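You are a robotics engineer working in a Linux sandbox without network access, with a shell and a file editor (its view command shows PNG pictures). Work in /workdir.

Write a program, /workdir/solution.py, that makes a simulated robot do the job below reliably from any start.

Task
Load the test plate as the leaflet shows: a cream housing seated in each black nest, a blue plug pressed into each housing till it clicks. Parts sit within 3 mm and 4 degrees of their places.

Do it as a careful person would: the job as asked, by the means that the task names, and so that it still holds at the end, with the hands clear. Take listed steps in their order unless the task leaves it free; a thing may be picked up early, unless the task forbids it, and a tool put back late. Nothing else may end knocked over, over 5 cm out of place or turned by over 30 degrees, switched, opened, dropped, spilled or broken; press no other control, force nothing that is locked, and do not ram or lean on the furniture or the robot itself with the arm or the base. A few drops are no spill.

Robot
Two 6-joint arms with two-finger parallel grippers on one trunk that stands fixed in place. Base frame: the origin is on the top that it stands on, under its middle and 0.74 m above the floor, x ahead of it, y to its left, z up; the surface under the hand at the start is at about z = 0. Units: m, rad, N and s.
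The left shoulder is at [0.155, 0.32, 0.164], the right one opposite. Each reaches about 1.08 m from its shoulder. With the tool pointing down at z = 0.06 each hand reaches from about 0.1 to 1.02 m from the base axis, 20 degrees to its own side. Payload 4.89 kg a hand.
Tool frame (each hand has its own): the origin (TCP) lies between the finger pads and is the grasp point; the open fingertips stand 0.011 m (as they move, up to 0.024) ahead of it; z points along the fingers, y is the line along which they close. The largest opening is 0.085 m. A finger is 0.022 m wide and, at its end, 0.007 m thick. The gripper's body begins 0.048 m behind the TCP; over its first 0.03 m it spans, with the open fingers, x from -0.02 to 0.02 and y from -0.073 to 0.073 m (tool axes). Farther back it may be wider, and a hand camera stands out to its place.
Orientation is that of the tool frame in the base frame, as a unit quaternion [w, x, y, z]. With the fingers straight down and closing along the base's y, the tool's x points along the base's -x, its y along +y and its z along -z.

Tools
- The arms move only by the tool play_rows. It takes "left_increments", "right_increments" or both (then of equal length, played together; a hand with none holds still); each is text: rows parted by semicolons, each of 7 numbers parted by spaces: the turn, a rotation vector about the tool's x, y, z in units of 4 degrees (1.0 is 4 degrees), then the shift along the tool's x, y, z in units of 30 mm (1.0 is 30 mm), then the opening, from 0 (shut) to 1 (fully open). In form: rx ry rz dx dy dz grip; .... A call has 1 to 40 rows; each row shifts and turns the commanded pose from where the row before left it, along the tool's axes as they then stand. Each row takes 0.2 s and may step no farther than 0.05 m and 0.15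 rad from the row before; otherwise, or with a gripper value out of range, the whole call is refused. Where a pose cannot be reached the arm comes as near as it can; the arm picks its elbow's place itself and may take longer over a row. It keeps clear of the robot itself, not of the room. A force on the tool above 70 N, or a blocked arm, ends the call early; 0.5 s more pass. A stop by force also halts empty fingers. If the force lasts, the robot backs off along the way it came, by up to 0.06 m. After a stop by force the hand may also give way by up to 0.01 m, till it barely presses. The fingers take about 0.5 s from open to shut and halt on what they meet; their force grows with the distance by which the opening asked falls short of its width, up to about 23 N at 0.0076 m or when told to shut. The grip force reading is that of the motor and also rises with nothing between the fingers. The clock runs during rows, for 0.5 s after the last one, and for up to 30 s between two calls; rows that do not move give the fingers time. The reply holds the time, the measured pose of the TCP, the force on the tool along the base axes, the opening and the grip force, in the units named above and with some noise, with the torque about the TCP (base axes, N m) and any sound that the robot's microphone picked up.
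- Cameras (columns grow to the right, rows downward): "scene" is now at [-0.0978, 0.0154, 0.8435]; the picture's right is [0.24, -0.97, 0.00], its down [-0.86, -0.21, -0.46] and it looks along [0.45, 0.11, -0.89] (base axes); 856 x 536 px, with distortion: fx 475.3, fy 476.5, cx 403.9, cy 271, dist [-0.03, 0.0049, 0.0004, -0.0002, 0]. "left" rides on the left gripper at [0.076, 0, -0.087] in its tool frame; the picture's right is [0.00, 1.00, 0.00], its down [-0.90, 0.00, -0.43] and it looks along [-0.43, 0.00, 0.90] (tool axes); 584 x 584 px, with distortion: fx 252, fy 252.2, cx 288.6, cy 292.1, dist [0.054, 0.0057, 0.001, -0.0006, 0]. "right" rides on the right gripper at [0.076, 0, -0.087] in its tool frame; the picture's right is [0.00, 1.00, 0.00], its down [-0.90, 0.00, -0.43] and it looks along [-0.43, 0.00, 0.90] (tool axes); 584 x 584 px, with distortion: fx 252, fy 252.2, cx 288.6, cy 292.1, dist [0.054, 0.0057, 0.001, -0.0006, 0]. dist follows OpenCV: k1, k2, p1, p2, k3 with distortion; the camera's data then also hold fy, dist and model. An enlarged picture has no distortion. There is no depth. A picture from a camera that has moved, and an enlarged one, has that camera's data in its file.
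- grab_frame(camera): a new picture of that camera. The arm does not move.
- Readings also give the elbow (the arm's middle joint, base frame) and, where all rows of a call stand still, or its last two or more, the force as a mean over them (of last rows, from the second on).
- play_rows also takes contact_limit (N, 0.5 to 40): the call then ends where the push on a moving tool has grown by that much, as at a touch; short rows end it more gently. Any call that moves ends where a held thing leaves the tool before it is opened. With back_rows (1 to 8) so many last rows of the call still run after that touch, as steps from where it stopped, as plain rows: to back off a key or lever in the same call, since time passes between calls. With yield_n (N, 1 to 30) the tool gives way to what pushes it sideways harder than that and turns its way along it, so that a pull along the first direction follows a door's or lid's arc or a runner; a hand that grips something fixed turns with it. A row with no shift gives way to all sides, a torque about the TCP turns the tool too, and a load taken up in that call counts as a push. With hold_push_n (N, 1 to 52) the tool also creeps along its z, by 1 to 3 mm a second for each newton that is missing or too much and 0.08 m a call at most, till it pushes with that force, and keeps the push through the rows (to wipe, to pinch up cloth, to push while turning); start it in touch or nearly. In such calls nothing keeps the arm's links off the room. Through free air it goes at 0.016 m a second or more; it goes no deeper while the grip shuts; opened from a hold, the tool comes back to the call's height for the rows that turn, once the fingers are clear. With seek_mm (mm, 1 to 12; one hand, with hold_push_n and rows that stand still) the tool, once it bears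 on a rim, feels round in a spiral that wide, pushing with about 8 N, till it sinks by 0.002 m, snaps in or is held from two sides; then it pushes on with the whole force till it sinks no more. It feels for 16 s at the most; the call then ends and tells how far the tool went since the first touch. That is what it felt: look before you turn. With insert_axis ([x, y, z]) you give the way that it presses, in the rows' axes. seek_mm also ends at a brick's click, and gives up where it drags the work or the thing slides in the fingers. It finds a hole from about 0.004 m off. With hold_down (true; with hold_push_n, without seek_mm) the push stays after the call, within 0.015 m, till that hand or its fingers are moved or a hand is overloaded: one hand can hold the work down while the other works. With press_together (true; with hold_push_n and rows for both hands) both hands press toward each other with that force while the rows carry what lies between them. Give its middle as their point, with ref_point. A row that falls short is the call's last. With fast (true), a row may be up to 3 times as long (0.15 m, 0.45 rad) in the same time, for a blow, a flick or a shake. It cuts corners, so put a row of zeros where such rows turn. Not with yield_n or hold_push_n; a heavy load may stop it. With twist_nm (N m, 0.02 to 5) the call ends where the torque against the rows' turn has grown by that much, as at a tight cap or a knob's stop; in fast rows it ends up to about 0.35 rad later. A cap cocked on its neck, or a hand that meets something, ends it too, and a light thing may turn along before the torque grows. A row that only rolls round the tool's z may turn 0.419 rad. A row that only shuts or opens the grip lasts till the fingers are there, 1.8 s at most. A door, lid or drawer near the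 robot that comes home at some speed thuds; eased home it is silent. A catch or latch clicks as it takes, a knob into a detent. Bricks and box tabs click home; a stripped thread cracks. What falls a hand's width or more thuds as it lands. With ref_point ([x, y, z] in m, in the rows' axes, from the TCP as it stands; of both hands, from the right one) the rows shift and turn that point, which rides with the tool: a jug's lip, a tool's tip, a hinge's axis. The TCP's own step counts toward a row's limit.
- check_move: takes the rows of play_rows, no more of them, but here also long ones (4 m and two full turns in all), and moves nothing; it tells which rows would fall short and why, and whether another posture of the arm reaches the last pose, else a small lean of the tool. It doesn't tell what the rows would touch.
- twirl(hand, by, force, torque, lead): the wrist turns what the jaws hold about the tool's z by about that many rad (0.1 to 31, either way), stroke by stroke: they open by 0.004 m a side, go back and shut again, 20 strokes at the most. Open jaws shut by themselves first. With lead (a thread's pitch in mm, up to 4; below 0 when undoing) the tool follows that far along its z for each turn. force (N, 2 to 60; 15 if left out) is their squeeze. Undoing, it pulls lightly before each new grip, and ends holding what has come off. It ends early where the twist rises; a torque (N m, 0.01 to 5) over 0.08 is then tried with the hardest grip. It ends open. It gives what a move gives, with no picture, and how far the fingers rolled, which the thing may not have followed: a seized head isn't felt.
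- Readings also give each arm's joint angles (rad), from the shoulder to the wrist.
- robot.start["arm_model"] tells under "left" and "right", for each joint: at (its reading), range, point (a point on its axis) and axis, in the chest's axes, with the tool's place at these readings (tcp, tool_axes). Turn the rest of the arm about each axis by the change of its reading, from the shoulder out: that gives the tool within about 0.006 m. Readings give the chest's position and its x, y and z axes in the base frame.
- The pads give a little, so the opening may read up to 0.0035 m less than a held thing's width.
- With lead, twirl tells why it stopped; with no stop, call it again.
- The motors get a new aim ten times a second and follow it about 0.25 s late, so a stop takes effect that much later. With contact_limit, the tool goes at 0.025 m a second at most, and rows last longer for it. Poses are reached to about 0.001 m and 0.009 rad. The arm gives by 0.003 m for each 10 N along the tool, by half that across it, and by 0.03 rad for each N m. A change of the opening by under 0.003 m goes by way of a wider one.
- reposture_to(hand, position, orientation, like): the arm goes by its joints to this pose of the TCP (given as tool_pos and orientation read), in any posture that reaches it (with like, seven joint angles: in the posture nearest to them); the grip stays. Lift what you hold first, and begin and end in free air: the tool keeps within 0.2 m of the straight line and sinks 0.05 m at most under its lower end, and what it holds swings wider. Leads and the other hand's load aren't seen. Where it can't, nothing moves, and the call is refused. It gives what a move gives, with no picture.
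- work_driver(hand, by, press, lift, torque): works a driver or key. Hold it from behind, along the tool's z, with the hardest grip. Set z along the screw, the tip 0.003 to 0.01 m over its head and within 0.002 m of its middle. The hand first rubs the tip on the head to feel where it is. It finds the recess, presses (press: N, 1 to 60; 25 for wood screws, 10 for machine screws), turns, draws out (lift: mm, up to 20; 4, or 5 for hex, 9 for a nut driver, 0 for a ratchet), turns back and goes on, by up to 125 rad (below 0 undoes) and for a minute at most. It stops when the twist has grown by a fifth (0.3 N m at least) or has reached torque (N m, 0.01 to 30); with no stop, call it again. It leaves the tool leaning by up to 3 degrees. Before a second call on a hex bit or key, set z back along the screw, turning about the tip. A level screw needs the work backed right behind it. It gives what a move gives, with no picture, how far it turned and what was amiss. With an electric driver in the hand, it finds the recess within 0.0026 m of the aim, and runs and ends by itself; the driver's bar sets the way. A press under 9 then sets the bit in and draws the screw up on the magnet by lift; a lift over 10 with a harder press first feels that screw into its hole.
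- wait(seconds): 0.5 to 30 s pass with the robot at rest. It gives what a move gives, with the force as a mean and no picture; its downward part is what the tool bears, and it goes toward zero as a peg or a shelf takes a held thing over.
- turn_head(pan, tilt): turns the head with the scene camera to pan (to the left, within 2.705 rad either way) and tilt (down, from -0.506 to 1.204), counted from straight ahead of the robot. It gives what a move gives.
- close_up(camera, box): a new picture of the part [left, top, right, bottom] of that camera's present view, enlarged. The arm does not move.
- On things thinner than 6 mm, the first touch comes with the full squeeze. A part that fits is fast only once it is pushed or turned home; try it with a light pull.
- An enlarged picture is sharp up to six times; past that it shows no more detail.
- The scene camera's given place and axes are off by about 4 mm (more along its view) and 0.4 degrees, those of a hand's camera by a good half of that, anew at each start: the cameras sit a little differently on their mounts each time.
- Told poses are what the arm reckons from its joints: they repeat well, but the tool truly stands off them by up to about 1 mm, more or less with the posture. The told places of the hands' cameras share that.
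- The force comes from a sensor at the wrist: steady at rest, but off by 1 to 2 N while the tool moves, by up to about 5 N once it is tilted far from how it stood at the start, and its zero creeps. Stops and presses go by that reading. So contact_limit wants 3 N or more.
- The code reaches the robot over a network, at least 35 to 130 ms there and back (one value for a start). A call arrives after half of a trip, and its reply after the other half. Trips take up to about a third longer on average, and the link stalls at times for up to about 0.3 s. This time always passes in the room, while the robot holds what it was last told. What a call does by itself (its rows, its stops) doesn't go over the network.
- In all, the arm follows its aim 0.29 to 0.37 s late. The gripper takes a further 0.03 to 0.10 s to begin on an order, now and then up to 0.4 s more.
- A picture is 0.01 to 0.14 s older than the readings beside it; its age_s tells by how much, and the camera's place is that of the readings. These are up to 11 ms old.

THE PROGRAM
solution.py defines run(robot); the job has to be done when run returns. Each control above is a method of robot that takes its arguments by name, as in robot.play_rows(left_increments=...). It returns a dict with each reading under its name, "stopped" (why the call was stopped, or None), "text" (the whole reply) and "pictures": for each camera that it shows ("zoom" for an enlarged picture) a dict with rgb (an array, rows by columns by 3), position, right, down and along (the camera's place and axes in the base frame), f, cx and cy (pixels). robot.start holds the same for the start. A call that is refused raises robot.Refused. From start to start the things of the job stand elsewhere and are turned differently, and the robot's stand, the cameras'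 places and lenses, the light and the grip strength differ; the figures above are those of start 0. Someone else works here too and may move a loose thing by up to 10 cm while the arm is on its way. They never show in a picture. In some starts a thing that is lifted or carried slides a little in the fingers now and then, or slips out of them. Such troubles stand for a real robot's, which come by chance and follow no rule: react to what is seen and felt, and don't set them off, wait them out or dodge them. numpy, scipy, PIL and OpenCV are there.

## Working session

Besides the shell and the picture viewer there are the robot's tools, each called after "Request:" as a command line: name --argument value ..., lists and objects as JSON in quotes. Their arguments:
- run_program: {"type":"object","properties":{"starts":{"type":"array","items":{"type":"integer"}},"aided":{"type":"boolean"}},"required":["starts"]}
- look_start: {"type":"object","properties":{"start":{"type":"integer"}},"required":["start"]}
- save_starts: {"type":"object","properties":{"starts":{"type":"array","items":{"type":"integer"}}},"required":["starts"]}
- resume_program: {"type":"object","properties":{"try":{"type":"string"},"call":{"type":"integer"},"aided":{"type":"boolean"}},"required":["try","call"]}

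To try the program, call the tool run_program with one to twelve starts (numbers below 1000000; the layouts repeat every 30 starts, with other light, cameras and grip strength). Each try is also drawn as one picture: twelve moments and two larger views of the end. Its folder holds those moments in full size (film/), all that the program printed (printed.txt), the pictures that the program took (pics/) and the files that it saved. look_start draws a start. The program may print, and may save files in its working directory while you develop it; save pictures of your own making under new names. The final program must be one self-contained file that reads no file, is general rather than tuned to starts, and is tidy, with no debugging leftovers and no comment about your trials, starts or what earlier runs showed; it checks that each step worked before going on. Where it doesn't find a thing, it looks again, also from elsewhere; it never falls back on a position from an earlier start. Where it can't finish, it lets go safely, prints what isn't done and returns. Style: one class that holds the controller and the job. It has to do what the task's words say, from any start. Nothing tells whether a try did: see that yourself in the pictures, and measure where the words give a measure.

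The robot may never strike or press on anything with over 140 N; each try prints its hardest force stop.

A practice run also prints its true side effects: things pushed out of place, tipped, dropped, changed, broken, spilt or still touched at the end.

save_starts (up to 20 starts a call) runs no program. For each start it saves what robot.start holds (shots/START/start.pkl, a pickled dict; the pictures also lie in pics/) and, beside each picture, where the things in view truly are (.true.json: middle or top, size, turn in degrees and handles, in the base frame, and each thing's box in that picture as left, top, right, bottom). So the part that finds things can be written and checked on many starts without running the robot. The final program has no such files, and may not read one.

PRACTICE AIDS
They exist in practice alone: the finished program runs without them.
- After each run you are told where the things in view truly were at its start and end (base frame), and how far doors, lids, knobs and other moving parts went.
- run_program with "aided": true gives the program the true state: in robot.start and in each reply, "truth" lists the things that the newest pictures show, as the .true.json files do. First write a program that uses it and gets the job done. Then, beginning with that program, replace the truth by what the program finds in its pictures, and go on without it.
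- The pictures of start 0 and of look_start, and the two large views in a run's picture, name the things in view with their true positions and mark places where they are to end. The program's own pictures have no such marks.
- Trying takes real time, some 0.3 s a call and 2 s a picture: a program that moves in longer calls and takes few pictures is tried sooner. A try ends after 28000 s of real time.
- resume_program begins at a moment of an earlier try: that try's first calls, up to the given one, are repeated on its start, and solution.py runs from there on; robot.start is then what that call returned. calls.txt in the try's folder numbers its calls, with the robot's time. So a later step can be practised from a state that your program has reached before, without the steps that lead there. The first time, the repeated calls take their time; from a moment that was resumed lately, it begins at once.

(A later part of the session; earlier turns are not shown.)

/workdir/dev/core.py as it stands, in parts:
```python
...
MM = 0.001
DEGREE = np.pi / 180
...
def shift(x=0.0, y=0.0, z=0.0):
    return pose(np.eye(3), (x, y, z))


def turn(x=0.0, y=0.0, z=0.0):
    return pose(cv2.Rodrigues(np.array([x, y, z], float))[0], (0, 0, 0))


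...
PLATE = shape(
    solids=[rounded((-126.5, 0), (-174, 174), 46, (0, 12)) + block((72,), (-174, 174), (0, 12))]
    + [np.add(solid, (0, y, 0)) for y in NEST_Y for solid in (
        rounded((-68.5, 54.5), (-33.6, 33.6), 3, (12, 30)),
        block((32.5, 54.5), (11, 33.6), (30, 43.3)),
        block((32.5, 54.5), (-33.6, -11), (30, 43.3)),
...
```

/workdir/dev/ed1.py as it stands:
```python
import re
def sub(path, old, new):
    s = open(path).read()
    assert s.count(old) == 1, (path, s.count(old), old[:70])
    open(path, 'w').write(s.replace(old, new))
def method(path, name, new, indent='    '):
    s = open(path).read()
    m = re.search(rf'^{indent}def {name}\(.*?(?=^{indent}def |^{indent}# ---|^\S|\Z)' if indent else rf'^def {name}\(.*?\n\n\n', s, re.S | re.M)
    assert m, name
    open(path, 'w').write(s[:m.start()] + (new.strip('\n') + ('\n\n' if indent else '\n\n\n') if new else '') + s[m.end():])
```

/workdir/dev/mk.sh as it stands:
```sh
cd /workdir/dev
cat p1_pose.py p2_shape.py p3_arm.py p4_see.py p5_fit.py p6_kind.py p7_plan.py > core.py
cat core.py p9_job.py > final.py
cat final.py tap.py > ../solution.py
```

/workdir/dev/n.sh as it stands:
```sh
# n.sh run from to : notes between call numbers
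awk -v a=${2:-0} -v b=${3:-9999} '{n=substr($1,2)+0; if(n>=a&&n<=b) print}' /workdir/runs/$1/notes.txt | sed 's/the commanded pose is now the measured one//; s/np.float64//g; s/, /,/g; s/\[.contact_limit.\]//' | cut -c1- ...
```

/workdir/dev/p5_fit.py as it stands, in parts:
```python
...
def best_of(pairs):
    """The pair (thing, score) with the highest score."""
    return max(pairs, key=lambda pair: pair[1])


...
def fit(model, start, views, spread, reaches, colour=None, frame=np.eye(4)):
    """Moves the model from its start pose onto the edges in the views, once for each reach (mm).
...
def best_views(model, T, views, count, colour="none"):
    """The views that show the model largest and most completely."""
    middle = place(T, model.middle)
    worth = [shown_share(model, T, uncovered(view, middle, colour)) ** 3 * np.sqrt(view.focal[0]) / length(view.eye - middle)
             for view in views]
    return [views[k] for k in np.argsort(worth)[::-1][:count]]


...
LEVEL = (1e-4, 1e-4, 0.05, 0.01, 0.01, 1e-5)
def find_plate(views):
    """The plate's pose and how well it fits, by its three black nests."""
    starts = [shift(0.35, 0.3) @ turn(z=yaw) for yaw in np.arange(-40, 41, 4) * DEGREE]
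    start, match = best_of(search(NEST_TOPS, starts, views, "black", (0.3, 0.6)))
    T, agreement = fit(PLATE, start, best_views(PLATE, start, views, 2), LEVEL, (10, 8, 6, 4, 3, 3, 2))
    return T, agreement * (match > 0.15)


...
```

View /workdir/dev/a.png

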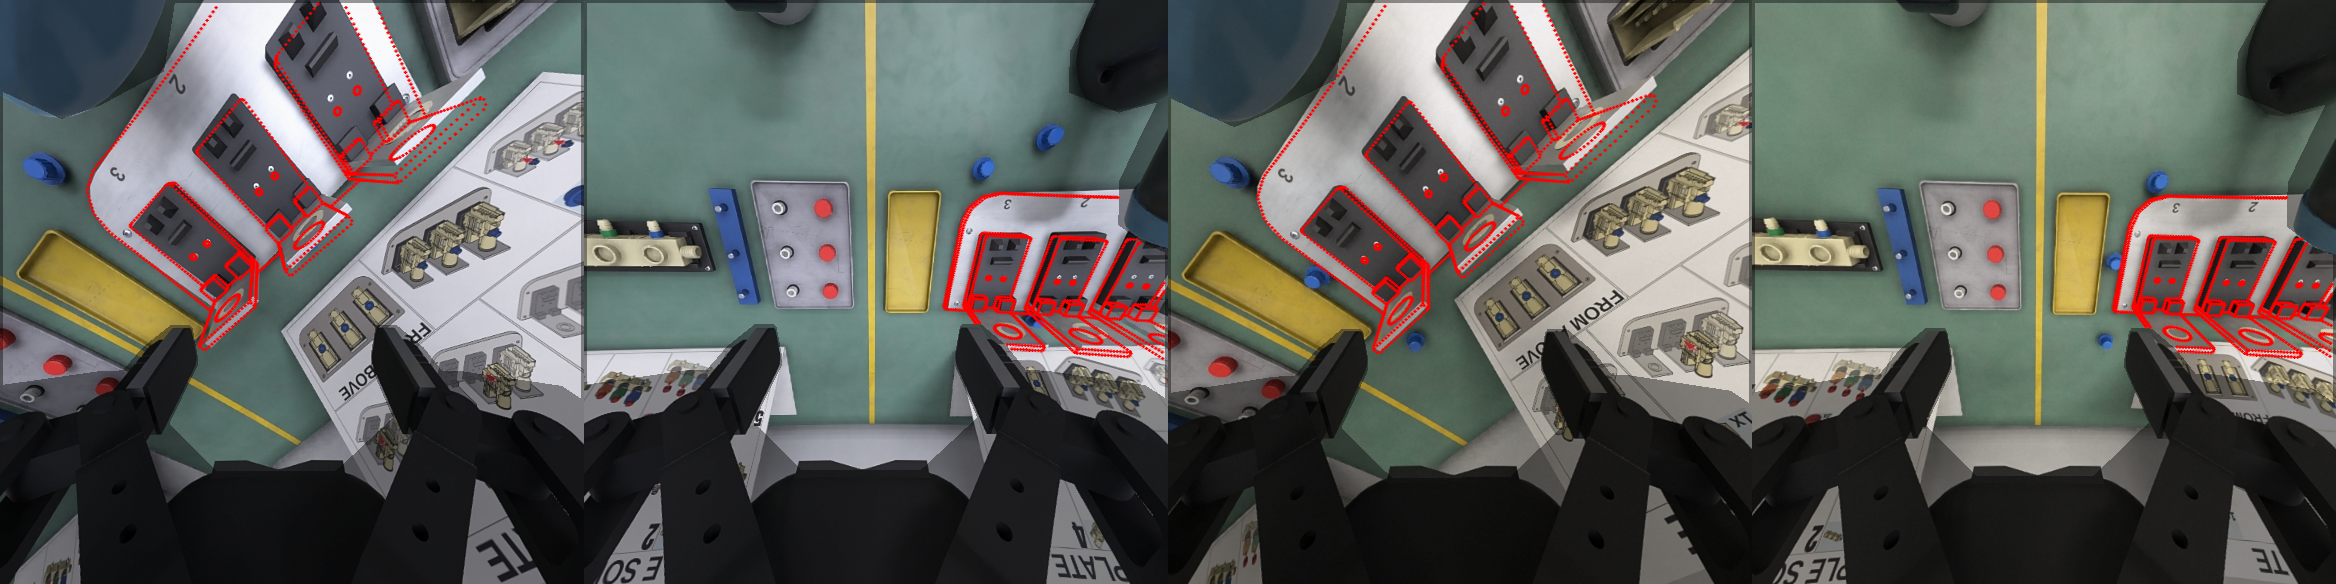

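```bash
cd /workdir/dev; cat > e25.py <<'E'
exec(open('ed1.py').read())
sub('p5_fit.py','''    T, agreement = fit(PLATE, start, best_views(PLATE, start, views, 2), LEVEL, (10, 8, 6, 4, 3, 3, 2))
''','''    views = best_views(PLATE, start, views, 2)
    T, agreement = best_of(fit(PLATE, start @ shift(x * MM) @ turn(z=yaw * DEGREE), views, LEVEL, (10, 8, 6, 4, 3, 3, 2))
                           for x, yaw in itertools.product((-8, 0, 8), (-4, 0, 4)))
''')
E
python e25.py; sh mk.sh; export OMP_NUM_THREADS=1; python sb.py 0 0 2 > a.log 2>&1 & python sb.py 5.3 1 2 > b.log 2>&1; wait; cat a.log b.log | sed 's/, /,/g' | cut -c1-48
```

```text
030_start49 True True [357.3,415.0] [499.6,528.1
030_start60 True True [304.7,63.8] [431.0,38.2] 
030_start62 True True [355.4,515.8] [499.7,548.6
030_start64 False True [303.8,364.9] [462.8,443.
030_start66 True True [355.4,416.5] [500.2,494.2
030_start68 True True [354.8,113.8] [538.8,148.9
031_start66 True True [355.3,416.4] [500.0,494.1
031_start72 True True [356.1,165.2] [524.7,138.2
031_start74 True True [304.6,365.7] [465.0,469.9
031_start77 True True [353.7,414.5] [532.1,391.8
031_start81 True True [355.4,115.2] [536.6,144.9
031_start88 True True [355.0,516.2] [535.4,562.3
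032_start53 True True [355.4,115.9] [525.4,98.3]
032_start78 True True [353.2,116.3] [512.2,31.0]
032_start81 True True [355.7,115.1] [536.7,145.1
032_start85 True True [354.3,414.6] [510.1,484.1
032_start87 True True [356.1,115.0] [517.8,55.8]
032_start91 True True [354.9,114.7] [537.1,156.5
030_start56 True True [354.3,115.7] [535.0,144.3
030_start61 True True [355.9,115.1] [539.3,157.3
030_start63 True True [356.1,64.7] [535.3,102.0]
030_start65 True True [358.8,417.0] [523.6,473.1
030_start67 True True [304.3,115.2] [472.2,236.7
030_start69 True True [355.4,116.1] [532.1,143.9
031_start70 True True [355.9,115.7] [503.6,58.3]
031_start76 True True [354.1,164.1] [534.9,195.4
031_start80 True True [356.1,64.9] [537.2,96.4] 
031_start89 True True [353.6,514.5] [523.8,630.5
032_start73 True True [354.2,66.2] [526.2,114.1]
032_start79 True True [354.8,415.1] [494.5,526.9
032_start83 True True [354.5,113.7] [528.3,92.2]
032_start86 True True [353.1,113.9] [535.7,150.1
032_start90 True True [304.4,64.9] [431.3,43.4] 
032_start92 True True [356.7,513.6] [500.6,550.6
```

```bash
cd /workdir; sh dev/n.sh 032_start85 0 999 170 | grep -B8 -A6 RECOVER; echo; sh dev/n.sh 032_start92 0 999 170 | grep -B4 -A3 RECOVER;  echo; sh dev/n.sh 032_start81 0 999 170 | grep -B4 -A3 "as it should"; echo; sh dev/n.sh 032_start73 0 999 170 | grep -B4 -A3 "as it should"
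```

```text
[93 t227] plate [354.2,415.6] 0.13 [0.64]
[93 t227] place housing[333.7,525.6,83.2] y-179.9 t0.0 | err[-1.3,-0.4,0.2] y-180.0 t0 [0.53] 0.89
[94 t227] held plug[340.7,525.0,169.2] y180.0 t1.3 | err[-0.3,0.0,-1.8] y169.0 t1 0.9 moved [-1.7,0.1,2.3] [0.  1.4 0. ]
[97 t235]   stop left [1.0,0.3,5.9] [0.2,-0.1,1.4] ['heard: snap'] 
[101 t239] plate [353.9,415.5] 0.08 [0.67]
[101 t239] place plug[338.7,525.9,116.5] y-179.9 t0.0 | err[-1.3,-0.1,0.5] y169.0 t0 [0.6] 0.9
[101 t239] MOVE right plug [160.0,335.1] > 1 [338.5,416.4] cost 0.85 lean 12 g220 3.5s
[107 t257] again plug[161.0,337.6,14.0] y0.1 t0.0 | err[-1.0,-0.4,1.0] y11.0 t0 ([0.5],[]) ([0.69],[0.69,0.46,0.41])
[109 t261] RECOVER RuntimeError: the hand doesn't get down to the plug
[111 t266] MOVE right plug [161.0,337.6] > 1 [338.5,416.4] cost 0.94 lean 11 g328 3.2s
[116 t274] again plug[161.4,337.1,14.0] y0.1 t0.0 | err[-0.6,-0.9,1.0] y11.0 t0 ([0.57],[]) ([0.85],[])
[119 t281]   grip 0.0175
[123 t290] plate [354.5,415.2] 0.27 [0.62]
[123 t290] place housing[333.8,416.4,83.2] y-179.5 t0.0 | err[-1.2,0.4,0.2] y-180.0 t0 [0.53] 0.97
[124 t290] held plug[338.7,417.7,169.7] y-179.3 t0.3 | err[-0.3,0.7,-0.3] y-123.0 t1 0.95 moved [0.2,0.5,1.5] [-0.1  0.1  0. ]

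[22 t66] mounts {'left': ([-3.6,-0.1,0.9],0.8),'right': ([0.8,-1.0,0.7],0.81)}
[26 t71] again plug[218.7,362.9,14.0] y0.2 t0.0 | err[0.7,-0.1,1.0] y145.0 t0 ([0.58],[]) ([0.79],[])
[26 t71] MOVE left housing [277.4,793.8] > None [52.2,800.0] cost 2.64 lean 44 g78 14.5s
[30 t93] again housing[284.0,797.7,60.9] y-89.9 t1.0 | err[-0.0,0.7,0.9] y-90.0 t0 ([0.38],[0.52,0.36,0.34])
[30 t93] RECOVER RuntimeError: the housing can't be taken as planned
[32 t98] MOVE left housing [380.6,798.7] > 0 [337.4,623.9] cost 0.32 lean 2 g4 7.3s
[36 t111] again housing[381.0,797.3,59.8] y-89.9 t0.6 | err[-0.0,-0.7,-0.2] y-90.0 t0 ([0.41],[])
[39 t120]   grip 0.0492
[40 t122] PLAY the housing has slipped out [380.8,776.3,116.3] [0.4,-0.4,-1.6]
[40 t122] RECOVER RuntimeError: the housing has slipped out
[49 t134] identify [0.39,0.39]
[49 t134] found housing[381.3,790.3,64.0] y-90.7 t1.9 | err[0.3,0.3,2.0] y-90.0 t2
[49 t134] MOVE left housing [130.9,671.5] > 0 [337.4,623.9] cost 0.69 lean 12 g118 7.6s

[92 t233] place housing[332.5,6.0,83.2] y-179.8 t0.0 | err[-1.5,1.0,0.2] y-180.0 t0 [0.54] 0.99
[92 t233] MOVE right plug [480.8,-13.6] > 0 [339.9,226.6] cost 0.45 lean 1 g329 8.4s
[98 t252] again plug[480.6,-14.8,14.0] y0.2 t0.0 | err[-0.4,0.2,1.0] y-42.0 t0 ([0.52],[]) ([0.8],[])
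[101 t260]   grip 0.0
[101 t260] RECOVER RuntimeError: the plug isn't held as it should be
[103 t265] MOVE left plug [231.8,-186.8] > 0 [339.9,226.6] cost 0.37 lean 4 g761 6.5s
[109 t283] again plug[232.4,-188.9,14.0] y0.4 t0.0 | err[1.4,-0.9,-3.0] y101.0 t1 ([0.48],[]) ([0.71],[])
[112 t291]   grip 0.0177

[126 t345] place housing[334.0,-44.8,83.2] y-179.8 t0.0 | err[-1.0,0.2,0.2] y-180.0 t0 [0.55] 0.98
[126 t345] MOVE left plug [162.1,-122.5] > 0 [338.7,175.8] cost 0.32 lean 1 g815 5.2s
[131 t355] again plug[162.7,-121.4,14.0] y-0.3 t0.0 | err[-0.3,0.6,1.0] y-19.0 t0 ([0.56],[]) ([0.73],[])
[134 t363]   grip 0.0
[134 t363] RECOVER RuntimeError: the plug isn't held as it should be
[136 t367] MOVE left plug [162.7,-121.4] > 0 [338.7,175.8] cost 0.32 lean 0 g653 5.0s
[141 t378] again plug[82.3,-122.0,14.0] y-0.3 t0.0 | err[0.3,-0.0,1.0] y-19.0 t0 ([0.0],[0.57,0.44,0.4]) ([0.76],[])
[145 t382] again plug[82.1,-122.3,14.0] y-0.3 t0.0 | err[0.1,-0.3,1.0] y-19.0 t0 ([0.6],[]) ([0.75],[])
```

Request:
run_program --starts '[78,50,93,94,95,96,97,98,99,100,101,102]' --aided true

```text
start 78: the program ran to its end; ended at 339 s after 139 calls; force stops 0; side effects: none; picture: runs/033_start78/film.png
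truly, at the start (base frame, m): valve housing middle [0.153, 0.168, 0.052], turned -113.0 degrees; valve housing middle [0.356, 0.415, 0.06], turned -91.0 degrees; valve housing middle [0.453, 0.412, 0.06], turned -91.0 degrees; test plug middle [0.108, 0.002, 0.013], turned -40.0 degrees; test plug middle [0.195, -0.051, 0.013], turned 9.0 degrees; test plug middle [0.147, -0.126, 0.013], turned -7.0 degrees; leaflet middle [0.607, 0.042, 0.133], turned -83.0 degrees; pocket tray middle [0.356, 0.413, 0.011], turned -91.0 degrees; plug tray middle [0.328, -0.135, 0.006], turned -90.0 degrees
truly, at the end (base frame, m): valve housing middle [0.335, 0.226, 0.083], turned 180.0 degrees; valve housing middle [0.334, 0.115, 0.083], turned 180.0 degrees; valve housing middle [0.336, 0.006, 0.083], turned -180.0 degrees; test plug middle [0.34, 0.226, 0.116], turned -38.0 degrees; test plug middle [0.339, 0.115, 0.116], turned 33.0 degrees; test plug middle [0.341, 0.006, 0.116], turned -8.0 degrees

start 50: the program ran to its end; ended at 325 s after 138 calls; force stops 0; side effects: none; picture: runs/033_start50/film.png
truly, at the start (base frame, m): valve housing middle [0.158, 0.228, 0.051], turned -11.0 degrees; valve housing middle [0.48, 0.173, 0.052], turned 82.0 degrees; valve housing middle [0.404, 0.379, 0.06], turned -90.0 degrees; test plug middle [0.245, -0.157, 0.013], turned -49.0 degrees; test plug middle [0.463, -0.118, 0.015], turned -54.0 degrees; test plug middle [0.385, -0.175, 0.017], turned -157.0 degrees; leaflet middle [0.632, 0.1, 0.133], turned -90.0 degrees; plug tray middle [0.393, -0.17, 0.006], turned -90.0 degrees; pocket tray middle [0.307, 0.378, 0.011], turned -90.0 degrees
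truly, at the end (base frame, m): valve housing middle [0.335, -0.046, 0.083], turned 180.0 degrees; valve housing middle [0.335, 0.176, 0.083], turned 180.0 degrees; valve housing middle [0.335, 0.064, 0.083], turned 180.0 degrees; test plug middle [0.34, -0.046, 0.116], turned -59.0 degrees; test plug middle [0.34, 0.176, 0.116], turned 34.0 degrees; test plug middle [0.34, 0.064, 0.116], turned -135.0 degrees

start 93: the program ran to its end; ended at 373 s after 157 calls; force stops 0; side effects: none; picture: runs/033_start93/film.png
truly, at the start (base frame, m): valve housing middle [0.163, 0.237, 0.052], turned 84.0 degrees; valve housing middle [0.364, 0.363, 0.06], turned -87.0 degrees; valve housing middle [0.461, 0.368, 0.06], turned -87.0 degrees; test plug middle [0.497, -0.022, 0.013], turned 167.0 degrees; test plug middle [0.482, 0.097, 0.013], turned 58.0 degrees; test plug middle [0.422, -0.217, 0.017], turned 88.0 degrees; leaflet middle [0.632, 0.1, 0.133], turned -90.0 degrees; pocket tray middle [0.364, 0.362, 0.011], turned -87.0 degrees
truly, at the end (base frame, m): valve housing middle [0.335, 0.175, 0.083], turned 180.0 degrees; valve housing middle [0.336, 0.064, 0.083], turned -180.0 degrees; valve housing middle [0.335, -0.046, 0.083], turned -180.0 degrees; test plug middle [0.34, 0.175, 0.116], turned -148.0 degrees; test plug middle [0.341, 0.064, 0.116], turned 12.0 degrees; test plug middle [0.34, -0.046, 0.116], turned 89.0 degrees
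setback: the plug isn't held as it should be

start 94: the program ran to its end; ended at 413 s after 158 calls; force stops 0; side effects: none; picture: runs/033_start94/film.png
truly, at the start (base frame, m): valve housing middle [0.048, 0.69, 0.057], turned -132.0 degrees; valve housing middle [0.229, 0.657, 0.06], turned -96.0 degrees; valve housing middle [0.326, 0.648, 0.06], turned -96.0 degrees; test plug middle [0.396, 0.245, 0.013], turned 67.0 degrees; test plug middle [0.492, 0.17, 0.013], turned 53.0 degrees; test plug middle [0.133, 0.26, 0.013], turned -57.0 degrees; retaining cap middle [0.338, -0.023, 0.012], turned 90.0 degrees; retaining cap middle [0.268, -0.023, 0.012], turned 90.0 degrees; plug tray middle [0.278, 0.115, 0.006], turned -90.0 degrees; diaphragm middle [0.338, -0.09, 0.012], turned 90.0 degrees; diaphragm tray middle [0.268, -0.055, 0.005], turned -90.0 degrees; diaphragm middle [0.268, -0.09, 0.012], turned 90.0 degrees; retaining cap middle [0.198, -0.023, 0.012], turned 90.0 degrees; plunger middle [0.338, -0.17, 0.018], turned 90.0 degrees; diaphragm middle [0.198, -0.09, 0.012], turned 90.0 degrees; plunger middle [0.268, -0.17, 0.018], turned 90.0 degrees
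truly, at the end (base frame, m): valve housing middle [0.285, 0.254, 0.083], turned -180.0 degrees; valve housing middle [0.285, 0.475, 0.083], turned 180.0 degrees; valve housing middle [0.285, 0.364, 0.083], turned 180.0 degrees; test plug middle [0.291, 0.475, 0.116], turned 44.0 degrees; test plug middle [0.29, 0.364, 0.116], turned 143.0 degrees; test plug middle [0.29, 0.254, 0.116], turned 11.0 degrees

start 95: the program ran to its end; ended at 343 s after 149 calls; force stops 0; side effects: none; picture: runs/033_start95/film.png
truly, at the start (base frame, m): valve housing middle [0.226, 0.683, 0.06], turned -85.0 degrees; valve housing middle [0.322, 0.692, 0.06], turned -85.0 degrees; valve housing middle [0.419, 0.701, 0.06], turned -85.0 degrees; test plug middle [0.513, 0.161, 0.013], turned 78.0 degrees; test plug middle [0.204, 0.369, 0.013], turned 55.0 degrees; test plug middle [0.301, 0.103, 0.013], turned 16.0 degrees; retaining cap middle [0.388, 0.027, 0.012], turned 90.0 degrees; diaphragm middle [0.388, -0.04, 0.012], turned 90.0 degrees; plunger middle [0.388, -0.12, 0.018], turned 90.0 degrees; retaining cap middle [0.318, 0.027, 0.012], turned 90.0 degrees; leaflet middle [0.612, -0.285, 0.133], turned -90.0 degrees; diaphragm middle [0.318, -0.04, 0.012], turned 90.0 degrees; diaphragm tray middle [0.318, -0.005, 0.005], turned -90.0 degrees; plunger middle [0.318, -0.12, 0.018], turned 90.0 degrees; plug tray middle [0.328, 0.165, 0.006], turned -90.0 degrees; plunger holder middle [0.318, -0.12, 0.007], turned -90.0 degrees
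truly, at the end (base frame, m): valve housing middle [0.333, 0.524, 0.083], turned 179.0 degrees; valve housing middle [0.335, 0.304, 0.083], turned 180.0 degrees; valve housing middle [0.335, 0.414, 0.083], turned 179.0 degrees; test plug middle [0.338, 0.524, 0.116], turned 166.0 degrees; test plug middle [0.34, 0.304, 0.116], turned 54.0 degrees; test plug middle [0.34, 0.414, 0.116], turned 61.0 degrees
setback: the plug isn't held as it should be

start 96: the program ran to its end; ended at 543 s after 220 calls; force stops 0; side effects: none; picture: runs/033_start96/film.png
truly, at the start (base frame, m): valve housing middle [0.222, 0.727, 0.06], turned -89.0 degrees; valve housing middle [0.168, 0.558, 0.051], turned -36.0 degrees; valve housing middle [0.416, 0.729, 0.06], turned -89.0 degrees; test plug middle [0.145, 0.258, 0.013], turned 59.0 degrees; test plug middle [0.489, 0.234, 0.013], turned -124.0 degrees; test plug middle [0.441, 0.335, 0.015], turned -125.0 degrees; retaining cap middle [0.388, 0.027, 0.012], turned 90.0 degrees; diaphragm middle [0.388, -0.04, 0.012], turned 90.0 degrees; plunger middle [0.388, -0.12, 0.018], turned 90.0 degrees; retaining cap middle [0.318, 0.027, 0.012], turned 90.0 degrees; diaphragm middle [0.318, -0.04, 0.012], turned 90.0 degrees; diaphragm tray middle [0.318, -0.005, 0.005], turned -90.0 degrees; plunger middle [0.318, -0.12, 0.018], turned 90.0 degrees; plunger holder middle [0.318, -0.12, 0.007], turned -90.0 degrees; leaflet middle [0.612, -0.285, 0.133], turned -90.0 degrees; retaining cap middle [0.248, 0.027, 0.012], turned 90.0 degrees
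truly, at the end (base frame, m): valve housing middle [0.334, 0.414, 0.083], turned 179.0 degrees; valve housing middle [0.334, 0.526, 0.083], turned -180.0 degrees; valve housing middle [0.334, 0.305, 0.083], turned 180.0 degrees; test plug middle [0.339, 0.414, 0.116], turned -32.0 degrees; test plug middle [0.339, 0.305, 0.116], turned 58.0 degrees; test plug middle [0.339, 0.526, 0.116], turned -103.0 degrees
setback: the plug has slipped out
setback: the plug can't be taken as planned

start 97: the program ran to its end; ended at 332 s after 139 calls; force stops 0; side effects: none; picture: runs/033_start97/film.png
truly, at the start (base frame, m): valve housing middle [0.135, 0.212, 0.052], turned -82.0 degrees; valve housing middle [0.284, 0.426, 0.06], turned -87.0 degrees; valve housing middle [0.381, 0.431, 0.06], turned -87.0 degrees; test plug middle [0.4, -0.128, 0.017], turned 154.0 degrees; test plug middle [0.19, -0.093, 0.013], turned -42.0 degrees; test plug middle [0.162, 0.062, 0.013], turned -128.0 degrees; leaflet middle [0.568, 0.238, 0.133], turned -87.0 degrees; pocket tray middle [0.284, 0.424, 0.011], turned -87.0 degrees; plug tray middle [0.394, -0.127, 0.006], turned -63.0 degrees
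truly, at the end (base frame, m): valve housing middle [0.283, 0.226, 0.083], turned -180.0 degrees; valve housing middle [0.285, 0.114, 0.083], turned -180.0 degrees; valve housing middle [0.285, 0.004, 0.083], turned -180.0 degrees; test plug middle [0.29, 0.004, 0.116], turned 154.0 degrees; test plug middle [0.288, 0.226, 0.116], turned 26.0 degrees; test plug middle [0.29, 0.114, 0.116], turned -124.0 degrees

start 98: the program ran to its end; ended at 318 s after 136 calls; force stops 0; side effects: none; picture: runs/033_start98/film.png
truly, at the start (base frame, m): valve housing middle [0.187, 0.283, 0.056], turned -97.0 degrees; valve housing middle [0.335, 0.417, 0.06], turned -90.0 degrees; valve housing middle [0.432, 0.417, 0.06], turned -90.0 degrees; test plug middle [0.31, -0.13, 0.017], turned 110.0 degrees; test plug middle [0.141, 0.084, 0.013], turned 174.0 degrees; test plug middle [0.48, 0.125, 0.013], turned -27.0 degrees; pocket tray middle [0.335, 0.415, 0.011], turned -90.0 degrees; leaflet middle [0.632, 0.15, 0.133], turned -90.0 degrees; plug tray middle [0.345, -0.128, 0.006], turned -107.0 degrees
truly, at the end (base frame, m): valve housing middle [0.335, 0.226, 0.083], turned -180.0 degrees; valve housing middle [0.335, 0.117, 0.083], turned 180.0 degrees; valve housing middle [0.335, 0.005, 0.083], turned 180.0 degrees; test plug middle [0.34, 0.005, 0.116], turned 131.0 degrees; test plug middle [0.34, 0.117, 0.116], turned 151.0 degrees; test plug middle [0.34, 0.226, 0.116], turned 18.0 degrees

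start 99: the program ran to its end; ended at 345 s after 146 calls; force stops 0; side effects: none; picture: runs/033_start99/film.png
truly, at the start (base frame, m): valve housing middle [0.123, 0.26, 0.052], turned -105.0 degrees; valve housing middle [0.359, 0.408, 0.06], turned -88.0 degrees; valve housing middle [0.456, 0.411, 0.06], turned -88.0 degrees; test plug middle [0.213, 0.01, 0.013], turned -164.0 degrees; test plug middle [0.244, -0.069, 0.013], turned -140.0 degrees; test plug middle [0.443, 0.081, 0.013], turned -64.0 degrees; leaflet middle [0.626, 0.142, 0.133], turned -89.0 degrees; leaflet middle [0.612, -0.585, 0.133], turned -90.0 degrees; retaining cap middle [0.388, -0.273, 0.012], turned 90.0 degrees; diaphragm middle [0.388, -0.34, 0.012], turned 90.0 degrees; plunger middle [0.388, -0.42, 0.018], turned 90.0 degrees; pocket tray middle [0.359, 0.407, 0.011], turned -88.0 degrees; retaining cap middle [0.318, -0.273, 0.012], turned 90.0 degrees; diaphragm middle [0.318, -0.34, 0.012], turned 90.0 degrees; diaphragm tray middle [0.318, -0.305, 0.005], turned -90.0 degrees; plunger middle [0.318, -0.42, 0.018], turned 90.0 degrees
truly, at the end (base frame, m): valve housing middle [0.335, 0.225, 0.083], turned -180.0 degrees; valve housing middle [0.335, 0.117, 0.083], turned -180.0 degrees; valve housing middle [0.335, 0.005, 0.083], turned -180.0 degrees; test plug middle [0.34, 0.117, 0.116], turned 173.0 degrees; test plug middle [0.34, 0.005, 0.116], turned -163.0 degrees; test plug middle [0.34, 0.225, 0.116], turned -64.0 degrees

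start 100: the program ran to its end; ended at 358 s after 148 calls; force stops 0; side effects: none; picture: runs/033_start100/film.png
truly, at the start (base frame, m): valve housing middle [0.189, 0.332, 0.057], turned -139.0 degrees; valve housing middle [0.355, 0.419, 0.06], turned -89.0 degrees; valve housing middle [0.452, 0.421, 0.06], turned -89.0 degrees; test plug middle [0.077, 0.056, 0.013], turned -12.0 degrees; test plug middle [0.125, -0.117, 0.013], turned 8.0 degrees; test plug middle [0.332, -0.132, 0.017], turned -154.0 degrees; leaflet middle [0.599, 0.07, 0.133], turned -82.0 degrees; pocket tray middle [0.355, 0.418, 0.011], turned -89.0 degrees; plug tray middle [0.349, -0.105, 0.006], turned -86.0 degrees
truly, at the end (base frame, m): valve housing middle [0.336, 0.225, 0.083], turned -180.0 degrees; valve housing middle [0.335, 0.116, 0.083], turned -180.0 degrees; valve housing middle [0.335, 0.005, 0.083], turned -179.0 degrees; test plug middle [0.341, 0.225, 0.116], turned -58.0 degrees; test plug middle [0.34, 0.116, 0.116], turned 8.0 degrees; test plug middle [0.341, 0.005, 0.116], turned -130.0 degrees
setback: the plug can't be taken as planned

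start 101: the program ran to its end; ended at 416 s after 171 calls; force stops 0; side effects: none; picture: runs/033_start101/film.png
truly, at the start (base frame, m): valve housing middle [0.166, 0.596, 0.052], turned -3.0 degrees; valve housing middle [0.342, 0.727, 0.06], turned -89.0 degrees; valve housing middle [0.439, 0.729, 0.06], turned -89.0 degrees; test plug middle [0.043, 0.304, 0.013], turned -173.0 degrees; test plug middle [0.169, 0.287, 0.013], turned -142.0 degrees; test plug middle [0.2, 0.135, 0.013], turned 154.0 degrees; retaining cap middle [0.388, 0.027, 0.012], turned 90.0 degrees; diaphragm middle [0.388, -0.04, 0.012], turned 90.0 degrees; retaining cap middle [0.318, 0.027, 0.012], turned 90.0 degrees; plug tray middle [0.328, 0.165, 0.006], turned -90.0 degrees; diaphragm tray middle [0.318, -0.005, 0.005], turned -90.0 degrees; diaphragm middle [0.318, -0.04, 0.012], turned 90.0 degrees; leaflet middle [0.575, 0.363, 0.133], turned -96.0 degrees; plunger middle [0.388, -0.12, 0.018], turned 90.0 degrees; retaining cap middle [0.248, 0.027, 0.012], turned 90.0 degrees; pocket tray middle [0.342, 0.726, 0.011], turned -89.0 degrees
truly, at the end (base frame, m): valve housing middle [0.334, 0.526, 0.083], turned -180.0 degrees; valve housing middle [0.335, 0.416, 0.083], turned -180.0 degrees; valve housing middle [0.335, 0.304, 0.083], turned 180.0 degrees; test plug middle [0.34, 0.416, 0.116], turned 98.0 degrees; test plug middle [0.34, 0.304, 0.116], turned -143.0 degrees; test plug middle [0.339, 0.526, 0.116], turned -138.0 degrees
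setback: the hand doesn't get down to the plug
setback: the right arm fell short
broken off: the right arm fell short
setback: the hand doesn't get down to the plug

start 102: the program ran to its end; ended at 338 s after 142 calls; force stops 0; side effects: none; picture: runs/033_start102/film.png
truly, at the start (base frame, m): valve housing middle [0.181, 0.176, 0.052], turned 158.0 degrees; valve housing middle [0.342, 0.44, 0.06], turned -92.0 degrees; valve housing middle [0.439, 0.437, 0.06], turned -92.0 degrees; test plug middle [0.479, -0.002, 0.013], turned 91.0 degrees; test plug middle [0.191, -0.103, 0.013], turned -1.0 degrees; test plug middle [0.208, 0.068, 0.013], turned 99.0 degrees; leaflet middle [0.622, 0.143, 0.133], turned -88.0 degrees; pocket tray middle [0.342, 0.438, 0.011], turned -92.0 degrees; plug tray middle [0.328, -0.085, 0.006], turned -90.0 degrees; retaining cap middle [0.388, -0.223, 0.012], turned 90.0 degrees
truly, at the end (base frame, m): valve housing middle [0.335, 0.275, 0.083], turned -180.0 degrees; valve housing middle [0.334, 0.165, 0.083], turned 179.0 degrees; valve housing middle [0.333, 0.055, 0.083], turned 180.0 degrees; test plug middle [0.338, 0.055, 0.116], turned 68.0 degrees; test plug middle [0.339, 0.165, 0.116], turned 43.0 degrees; test plug middle [0.34, 0.275, 0.116], turned 77.0 degrees
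```

```bash
cd /workdir; sh dev/n.sh 033_start101 0 999 190 | grep -v "plate \[" | tail -42; echo; sh dev/n.sh 033_start96 0 999 190 | grep -v "plate \[" | sed -n '20,75p';  echo; sh dev/n.sh 033_start100 0 999 170 | grep -B3 -A3 RECOVER
```

```text
[50 t160] held housing[323.6,413.9,133.6] y-179.6 t3.3 | err[-0.4,-0.1,-1.4] y-180.0 t4 0.76 moved [-5.4,-0.2,3.1] [-0.4 -3.2 -0.2]
[53 t168]   stop left [0.8,0.7,3.6] [-0.2,0.4,0.8] [] 
[57 t173] place housing[334.8,415.8,83.2] y180.0 t0.0 | err[-0.2,-0.2,0.2] y-180.0 t0 [0.57] 0.97
[57 t173] MOVE left housing [436.8,729.9] > 2 [335.1,304.9] cost 0.24 lean 3 g4 2.3s
[60 t181] again housing[439.0,728.1,59.3] y-89.0 t0.2 | err[-0.0,-0.9,-0.7] y-89.0 t0 ([0.45],[])
[63 t190]   grip 0.0488
[67 t200] held housing[321.6,304.6,137.8] y179.9 t0.3 | err[-0.4,-0.4,-1.2] y-180.0 t0 0.79 moved [-1.0,-0.1,0.0] [ 0.3 -0.3  0.1]
[70 t208]   stop left [0.0,-0.4,3.3] [0.4,-0.2,0.6] [] 
[74 t213] place housing[334.5,303.4,83.2] y179.6 t0.0 | err[-0.5,-0.6,0.2] y180.0 t0 [0.59] 0.98
[74 t213] MOVE left plug [198.9,134.7] > 0 [338.4,525.6] cost 0.37 lean 3 g707 6.6s
[79 t225] again plug[200.0,135.2,14.0] y0.1 t0.0 | err[0.0,0.2,1.0] y154.0 t0 ([0.56],[]) ([0.75],[])
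[82 t233]   grip 0.018
[86 t243] place housing[333.6,525.5,83.2] y-179.8 t0.0 | err[-1.4,-0.5,0.2] y-180.0 t0 [0.52] 0.75
[87 t243] held plug[339.2,526.0,168.4] y-179.8 t1.2 | err[0.2,0.0,-0.6] y-138.0 t1 0.91 moved [-0.4,0.1,1.0] [-0.1  0.8  0. ]
[90 t251]   stop left [0.5,0.5,6.8] [0.6,0.5,1.9] ['heard: snap'] 
[94 t255] place plug[338.1,525.9,116.5] y-179.8 t0.0 | err[-0.9,-0.1,0.5] y-138.0 t0 [0.57] 0.89
[94 t255] MOVE right plug [44.1,307.1] > 1 [339.7,415.8] cost 1.31 lean 24 g111 3.2s
[100 t273] again plug[42.3,304.5,14.0] y0.1 t0.0 | err[-0.7,0.5,1.0] y-173.0 t0 ([0.5],[]) ([0.78],[])
[102 t277] RECOVER RuntimeError: the hand doesn't get down to the plug
[104 t281] MOVE right plug [42.3,304.5] > 1 [339.7,415.8] cost 1.18 lean 22 g273 3.1s
[109 t289] again plug[42.7,303.3,14.7] y0.1 t4.6 | err[-0.3,-0.7,1.7] y-173.0 t0 ([0.48],[]) ([0.79],[])
[112 t297]   grip 0.018
[114 t300] RECOVER RuntimeError: the right arm fell short
[116 t302]   stop left [0.2,0.4,290.7] [-0.5,1.2,1.6] [] 
[119 t311] MOVE right plug [42.6,303.9] > 1 [339.7,415.8] cost 1.20 lean 15 g544 3.8s
[123 t321] again plug[41.5,303.9,15.0] y-90.0 t6.4 | err[-0.5,-0.1,2.0] y-172.0 t0 ([0.56],[]) ([0.84],[])
[125 t325] RECOVER RuntimeError: the hand doesn't get down to the plug
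[127 t330] MOVE right plug [40.8,305.2] > 1 [339.7,415.8] cost 1.21 lean 22 g709 3.0s
[132 t340] again plug[40.8,305.0,14.0] y-89.9 t0.0 | err[-1.2,1.0,1.0] y-172.0 t0 ([0.61],[]) ([0.8],[])
[136 t348] again plug[41.3,303.5,15.0] y-89.8 t6.7 | err[-0.7,-0.5,2.0] y-172.0 t0 ([0.45],[]) ([0.73],[])
[139 t356]   grip 0.018
[143 t366] place housing[334.1,415.7,83.2] y179.9 t0.0 | err[-0.9,-0.3,0.2] y-180.0 t0 [0.57] 0.88
[144 t366] held plug[339.1,416.3,172.5] y-179.9 t5.8 | err[-0.9,0.3,0.5] y98.0 t7 0.9 moved [1.0,-0.1,0.2] [-0.1  6.1  0. ]
[147 t373]   ran left [0.1,0.7,8.4] [-0.2,-2.3,14.0] ['heard: snap'] 
[151 t378] place plug[338.9,416.7,116.5] y179.9 t0.0 | err[-1.1,0.7,0.5] y98.0 t0 [0.56] 0.86
[151 t378] MOVE right plug [168.3,288.6] > 2 [339.4,303.4] cost 0.27 lean 1 g5 0.8s
[155 t383] again plug[167.5,287.7,14.8] y0.0 t4.8 | err[-1.5,0.7,1.8] y-142.0 t0 ([0.59],[]) ([0.8],[])
[158 t391]   grip 0.0176
[162 t398] place housing[333.8,303.8,83.2] y179.7 t0.0 | err[-1.2,-0.2,0.2] y180.0 t0 [0.55] 0.84
[163 t398] held plug[339.9,302.5,171.0] y179.7 t4.6 | err[-1.1,0.5,1.0] y-143.0 t4 0.89 moved [0.3,-0.2,1.5] [0.1 4.9 0. ]
[166 t406]   stop left [-0.1,0.5,8.3] [0.6,0.0,2.3] ['heard: snap'] 
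[170 t411] place plug[338.8,303.9,116.5] y179.7 t0.0 | err[-1.2,-0.1,0.5] y-143.0 t0 [0.58] 0.88

[54 t177] held housing[322.1,525.7,135.3] y179.8 t0.4 | err[0.1,-0.3,-0.7] y180.0 t1 0.79 moved [-1.2,-0.5,2.2] [ 0.3 -0.3 -0. ]
[57 t185]   stop left [0.0,0.0,3.9] [-0.5,-0.1,-1.0] [] 
[61 t190] place housing[333.5,525.3,83.2] y180.0 t0.0 | err[-0.5,-0.7,0.2] y180.0 t0 [0.53] 0.98
[61 t190] MOVE left housing [221.1,725.5] > 1 [335.0,415.2] cost 0.29 lean 1 g4 4.6s
[64 t200] again housing[222.1,726.1,60.7] y-89.0 t1.0 | err[0.1,-0.9,0.7] y-89.0 t0 ([0.35],[0.45,0.35,0.3])
[67 t211]   grip 0.0488
[71 t220] held housing[320.1,414.9,135.1] y-179.8 t0.2 | err[0.1,-0.1,-0.9] y180.0 t1 0.78 moved [-1.0,-0.1,1.7] [-0.3 -0.3 -0.1]
[74 t228]   stop left [-0.2,-0.7,3.7] [-0.3,0.5,-1.3] [] 
[78 t233] place housing[333.6,414.3,83.2] y179.7 t0.0 | err[-1.4,-0.7,0.2] y179.0 t0 [0.54] 0.99
[78 t233] MOVE left housing [415.8,730.5] > 2 [334.8,304.8] cost 0.23 lean 2 g4 2.2s
[81 t240] again housing[416.4,725.4,61.8] y-88.9 t3.2 | err[0.4,-3.6,1.8] y-89.0 t0 ([0.45],[])
[84 t250]   grip 0.0488
[88 t260] held housing[325.4,305.5,131.8] y-179.4 t0.4 | err[-0.6,0.5,-1.2] y-180.0 t0 0.77 moved [-5.7,-0.5,5.8] [ 0.4  0.  -0.4]
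[91 t269]   stop left [0.2,-0.3,3.9] [-0.2,0.4,-1.2] [] 
[95 t274] place housing[333.6,303.8,83.2] y179.7 t0.0 | err[-1.4,-0.2,0.2] y180.0 t0 [0.53] 0.99
[95 t274] MOVE left plug [440.6,335.2] > 0 [338.4,525.3] cost 0.69 lean 9 g815 6.0s
[100 t285] again plug[441.2,335.3,15.5] y0.1 t10.1 | err[0.2,0.3,0.5] y-125.0 t11 ([0.49],[]) ([0.77],[])
[103 t292]   grip 0.0177
[107 t302] place housing[333.3,525.1,83.2] y179.9 t0.0 | err[-0.7,-0.9,0.2] y180.0 t0 [0.51] 0.96
[108 t302] held plug[340.4,525.1,170.1] y-180.0 t3.3 | err[0.4,0.1,-0.9] y-104.0 t2 0.94 moved [-0.5,-0.1,2.0] [0.1 3.5 0. ]
[111 t310]   stop left [1.0,0.1,6.7] [0.0,0.3,1.3] ['heard: snap'] 
[115 t314] place plug[337.8,526.0,116.5] y179.9 t0.0 | err[-1.2,-0.0,0.5] y-103.0 t0 [0.54] 0.87
[115 t314] MOVE left plug [492.2,234.8] > 1 [338.5,414.2] cost 0.42 lean 2 g653 3.1s
[119 t323] again plug[489.8,233.9,14.0] y0.1 t0.0 | err[0.8,-0.1,1.0] y-124.0 t0 ([0.54],[]) ([0.73],[])
[122 t330]   grip 0.0177
[124 t334] PLAY the plug has slipped out [495.7,332.5,96.4] [0.1,0.9,0.0]
[124 t334] RECOVER RuntimeError: the plug has slipped out
[133 t347] identify [0.39,0.36]
[133 t347] found plug[484.8,290.5,19.3] y-0.3 t3.8 | err[-1.2,0.5,6.3] y130.0 t180
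[133 t347] MOVE left plug [484.0,290.8] > 1 [338.5,414.2] cost 0.75 lean 9 g58 2.9s
[138 t356] again plug[485.2,290.0,14.3] y95.4 t178.0 | err[-0.8,-0.0,1.3] y130.0 t180 ([0.4],[0.51,0.37,0.36]) ([0.71],[])
[138 t356] RECOVER RuntimeError: the plug can't be taken as planned
[140 t361] MOVE left plug [485.6,290.2] > None [192.2,140.0] cost 2.89 lean 13 g612 11.9s
[145 t378] again plug[485.5,289.8,14.3] y95.4 t177.9 | err[-0.5,-0.2,1.3] y130.0 t180 ([0.56],[]) ([0.67],[0.68,0.49,0.4])
[148 t385]   grip 0.0283
[152 t394] held plug[179.8,138.0,60.2] y-0.5 t112.8 | err[-2.2,0.0,-1.8] y95.0 t115 0.81 moved [-5.2,0.2,5.7] [ 0.  -2.8 -0. ]
[154 t399]   stop left [0.6,-0.8,3.6] [0.8,2.3,-3.7] [] 
[159 t404] again plug[182.4,139.6,13.7] y-0.3 t105.9 | err[0.4,0.6,1.7] y94.0 t110 ([0.71],[]) ([0.82],[])
[159 t404] MOVE right plug [194.9,139.6] > None [190.9,140.0] cost 1.74 lean 16 g445 19.0s
[165 t435] again plug[181.0,139.6,13.3] y-0.3 t109.6 | err[-1.0,0.6,1.3] y94.0 t110 ([0.62],[]) ([0.74],[])
[168 t442]   grip 0.0283
[172 t449] held plug[179.9,139.2,67.3] y-179.9 t52.8 | err[-0.1,0.2,-1.7] y84.0 t58 0.81 moved [-1.6,-0.2,3.2] [0.  4.4 0.1]
[174 t454]   stop left [-0.2,0.4,4.5] [1.4,-0.8,1.6] [] 
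[179 t459] again plug[180.5,140.8,16.1] y-180.0 t57.5 | err[-0.5,0.8,1.1] y84.0 t59 ([0.57],[]) ([0.62],[0.76,0.56,0.39])
[179 t459] MOVE right plug [144.3,260.8] > 1 [338.5,414.2] cost 0.88 lean 11 g220 5.8s
[185 t474] again plug[145.7,256.6,14.0] y-0.1 t0.0 | err[0.7,-1.4,1.0] y59.0 t0 ([0.56],[]) ([0.86],[])
[188 t481]   grip 0.0177
[192 t490] place housing[333.7,414.5,83.2] y179.2 t0.0 | err[-1.3,-0.5,0.2] y179.0 t0 [0.56] 0.98
[193 t490] held plug[339.1,414.6,170.2] y179.5 t1.1 | err[0.1,0.6,-0.8] y-32.0 t1 0.89 moved [-0.1,0.2,1.4] [-0.1  1.1  0. ]
[196 t498]   ran left [0.5,-0.1,6.9] [2.4,0.0,14.0] ['heard: snap'] 
[200 t503] place plug[338.0,414.3,116.5] y179.3 t0.0 | err[-1.0,0.3,0.5] y-32.0 t0 [0.56] 0.88
[200 t503] MOVE right plug [191.5,140.8] > 2 [338.5,303.8] cost 1.59 lean 13 g441 1.4s
[204 t509] again plug[179.4,140.8,16.3] y-180.0 t54.9 | err[-1.6,0.8,1.3] y84.0 t59 ([0.55],[]) ([0.82],[])
[207 t516]   grip 0.0179
[211 t525] place housing[334.0,304.4,83.2] y179.4 t0.0 | err[-1.0,0.4,0.2] y180.0 t0 [0.54] 0.93
[212 t525] held plug[338.8,304.0,174.8] y179.9 t3.5 | err[-0.2,0.0,4.8] y58.0 t5 0.91 moved [1.3,-0.3,-2.9] [ 0.  -3.5  0. ]

[21 t64] mounts {'left': ([-0.9,-0.1,2.3],0.8),'right': ([3.1,1.1,-4.2],0.82)}
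[21 t64] MOVE left plug [127.3,-109.8] > None [107.7,-72.3] cost 2.37 lean 12 g24 15.3s
[27 t93] again plug[125.7,-117.0,14.0] y-110.7 t0.0 | err[0.7,0.0,1.0] y8.0 t0 ([0.3],[0.67,0.54,0.35]) ([0.81],[])
[27 t93] RECOVER RuntimeError: the plug can't be taken as planned
[29 t98] MOVE right housing [192.3,333.0] > 0 [334.8,224.9] cost 1.00 lean 11 g119 8.6s
[34 t120] again housing[188.1,331.6,57.1] y-139.5 t6.7 | err[-0.9,-0.4,0.1] y-139.0 t6 ([0.42],[])
[37 t128]   grip 0.0492
```

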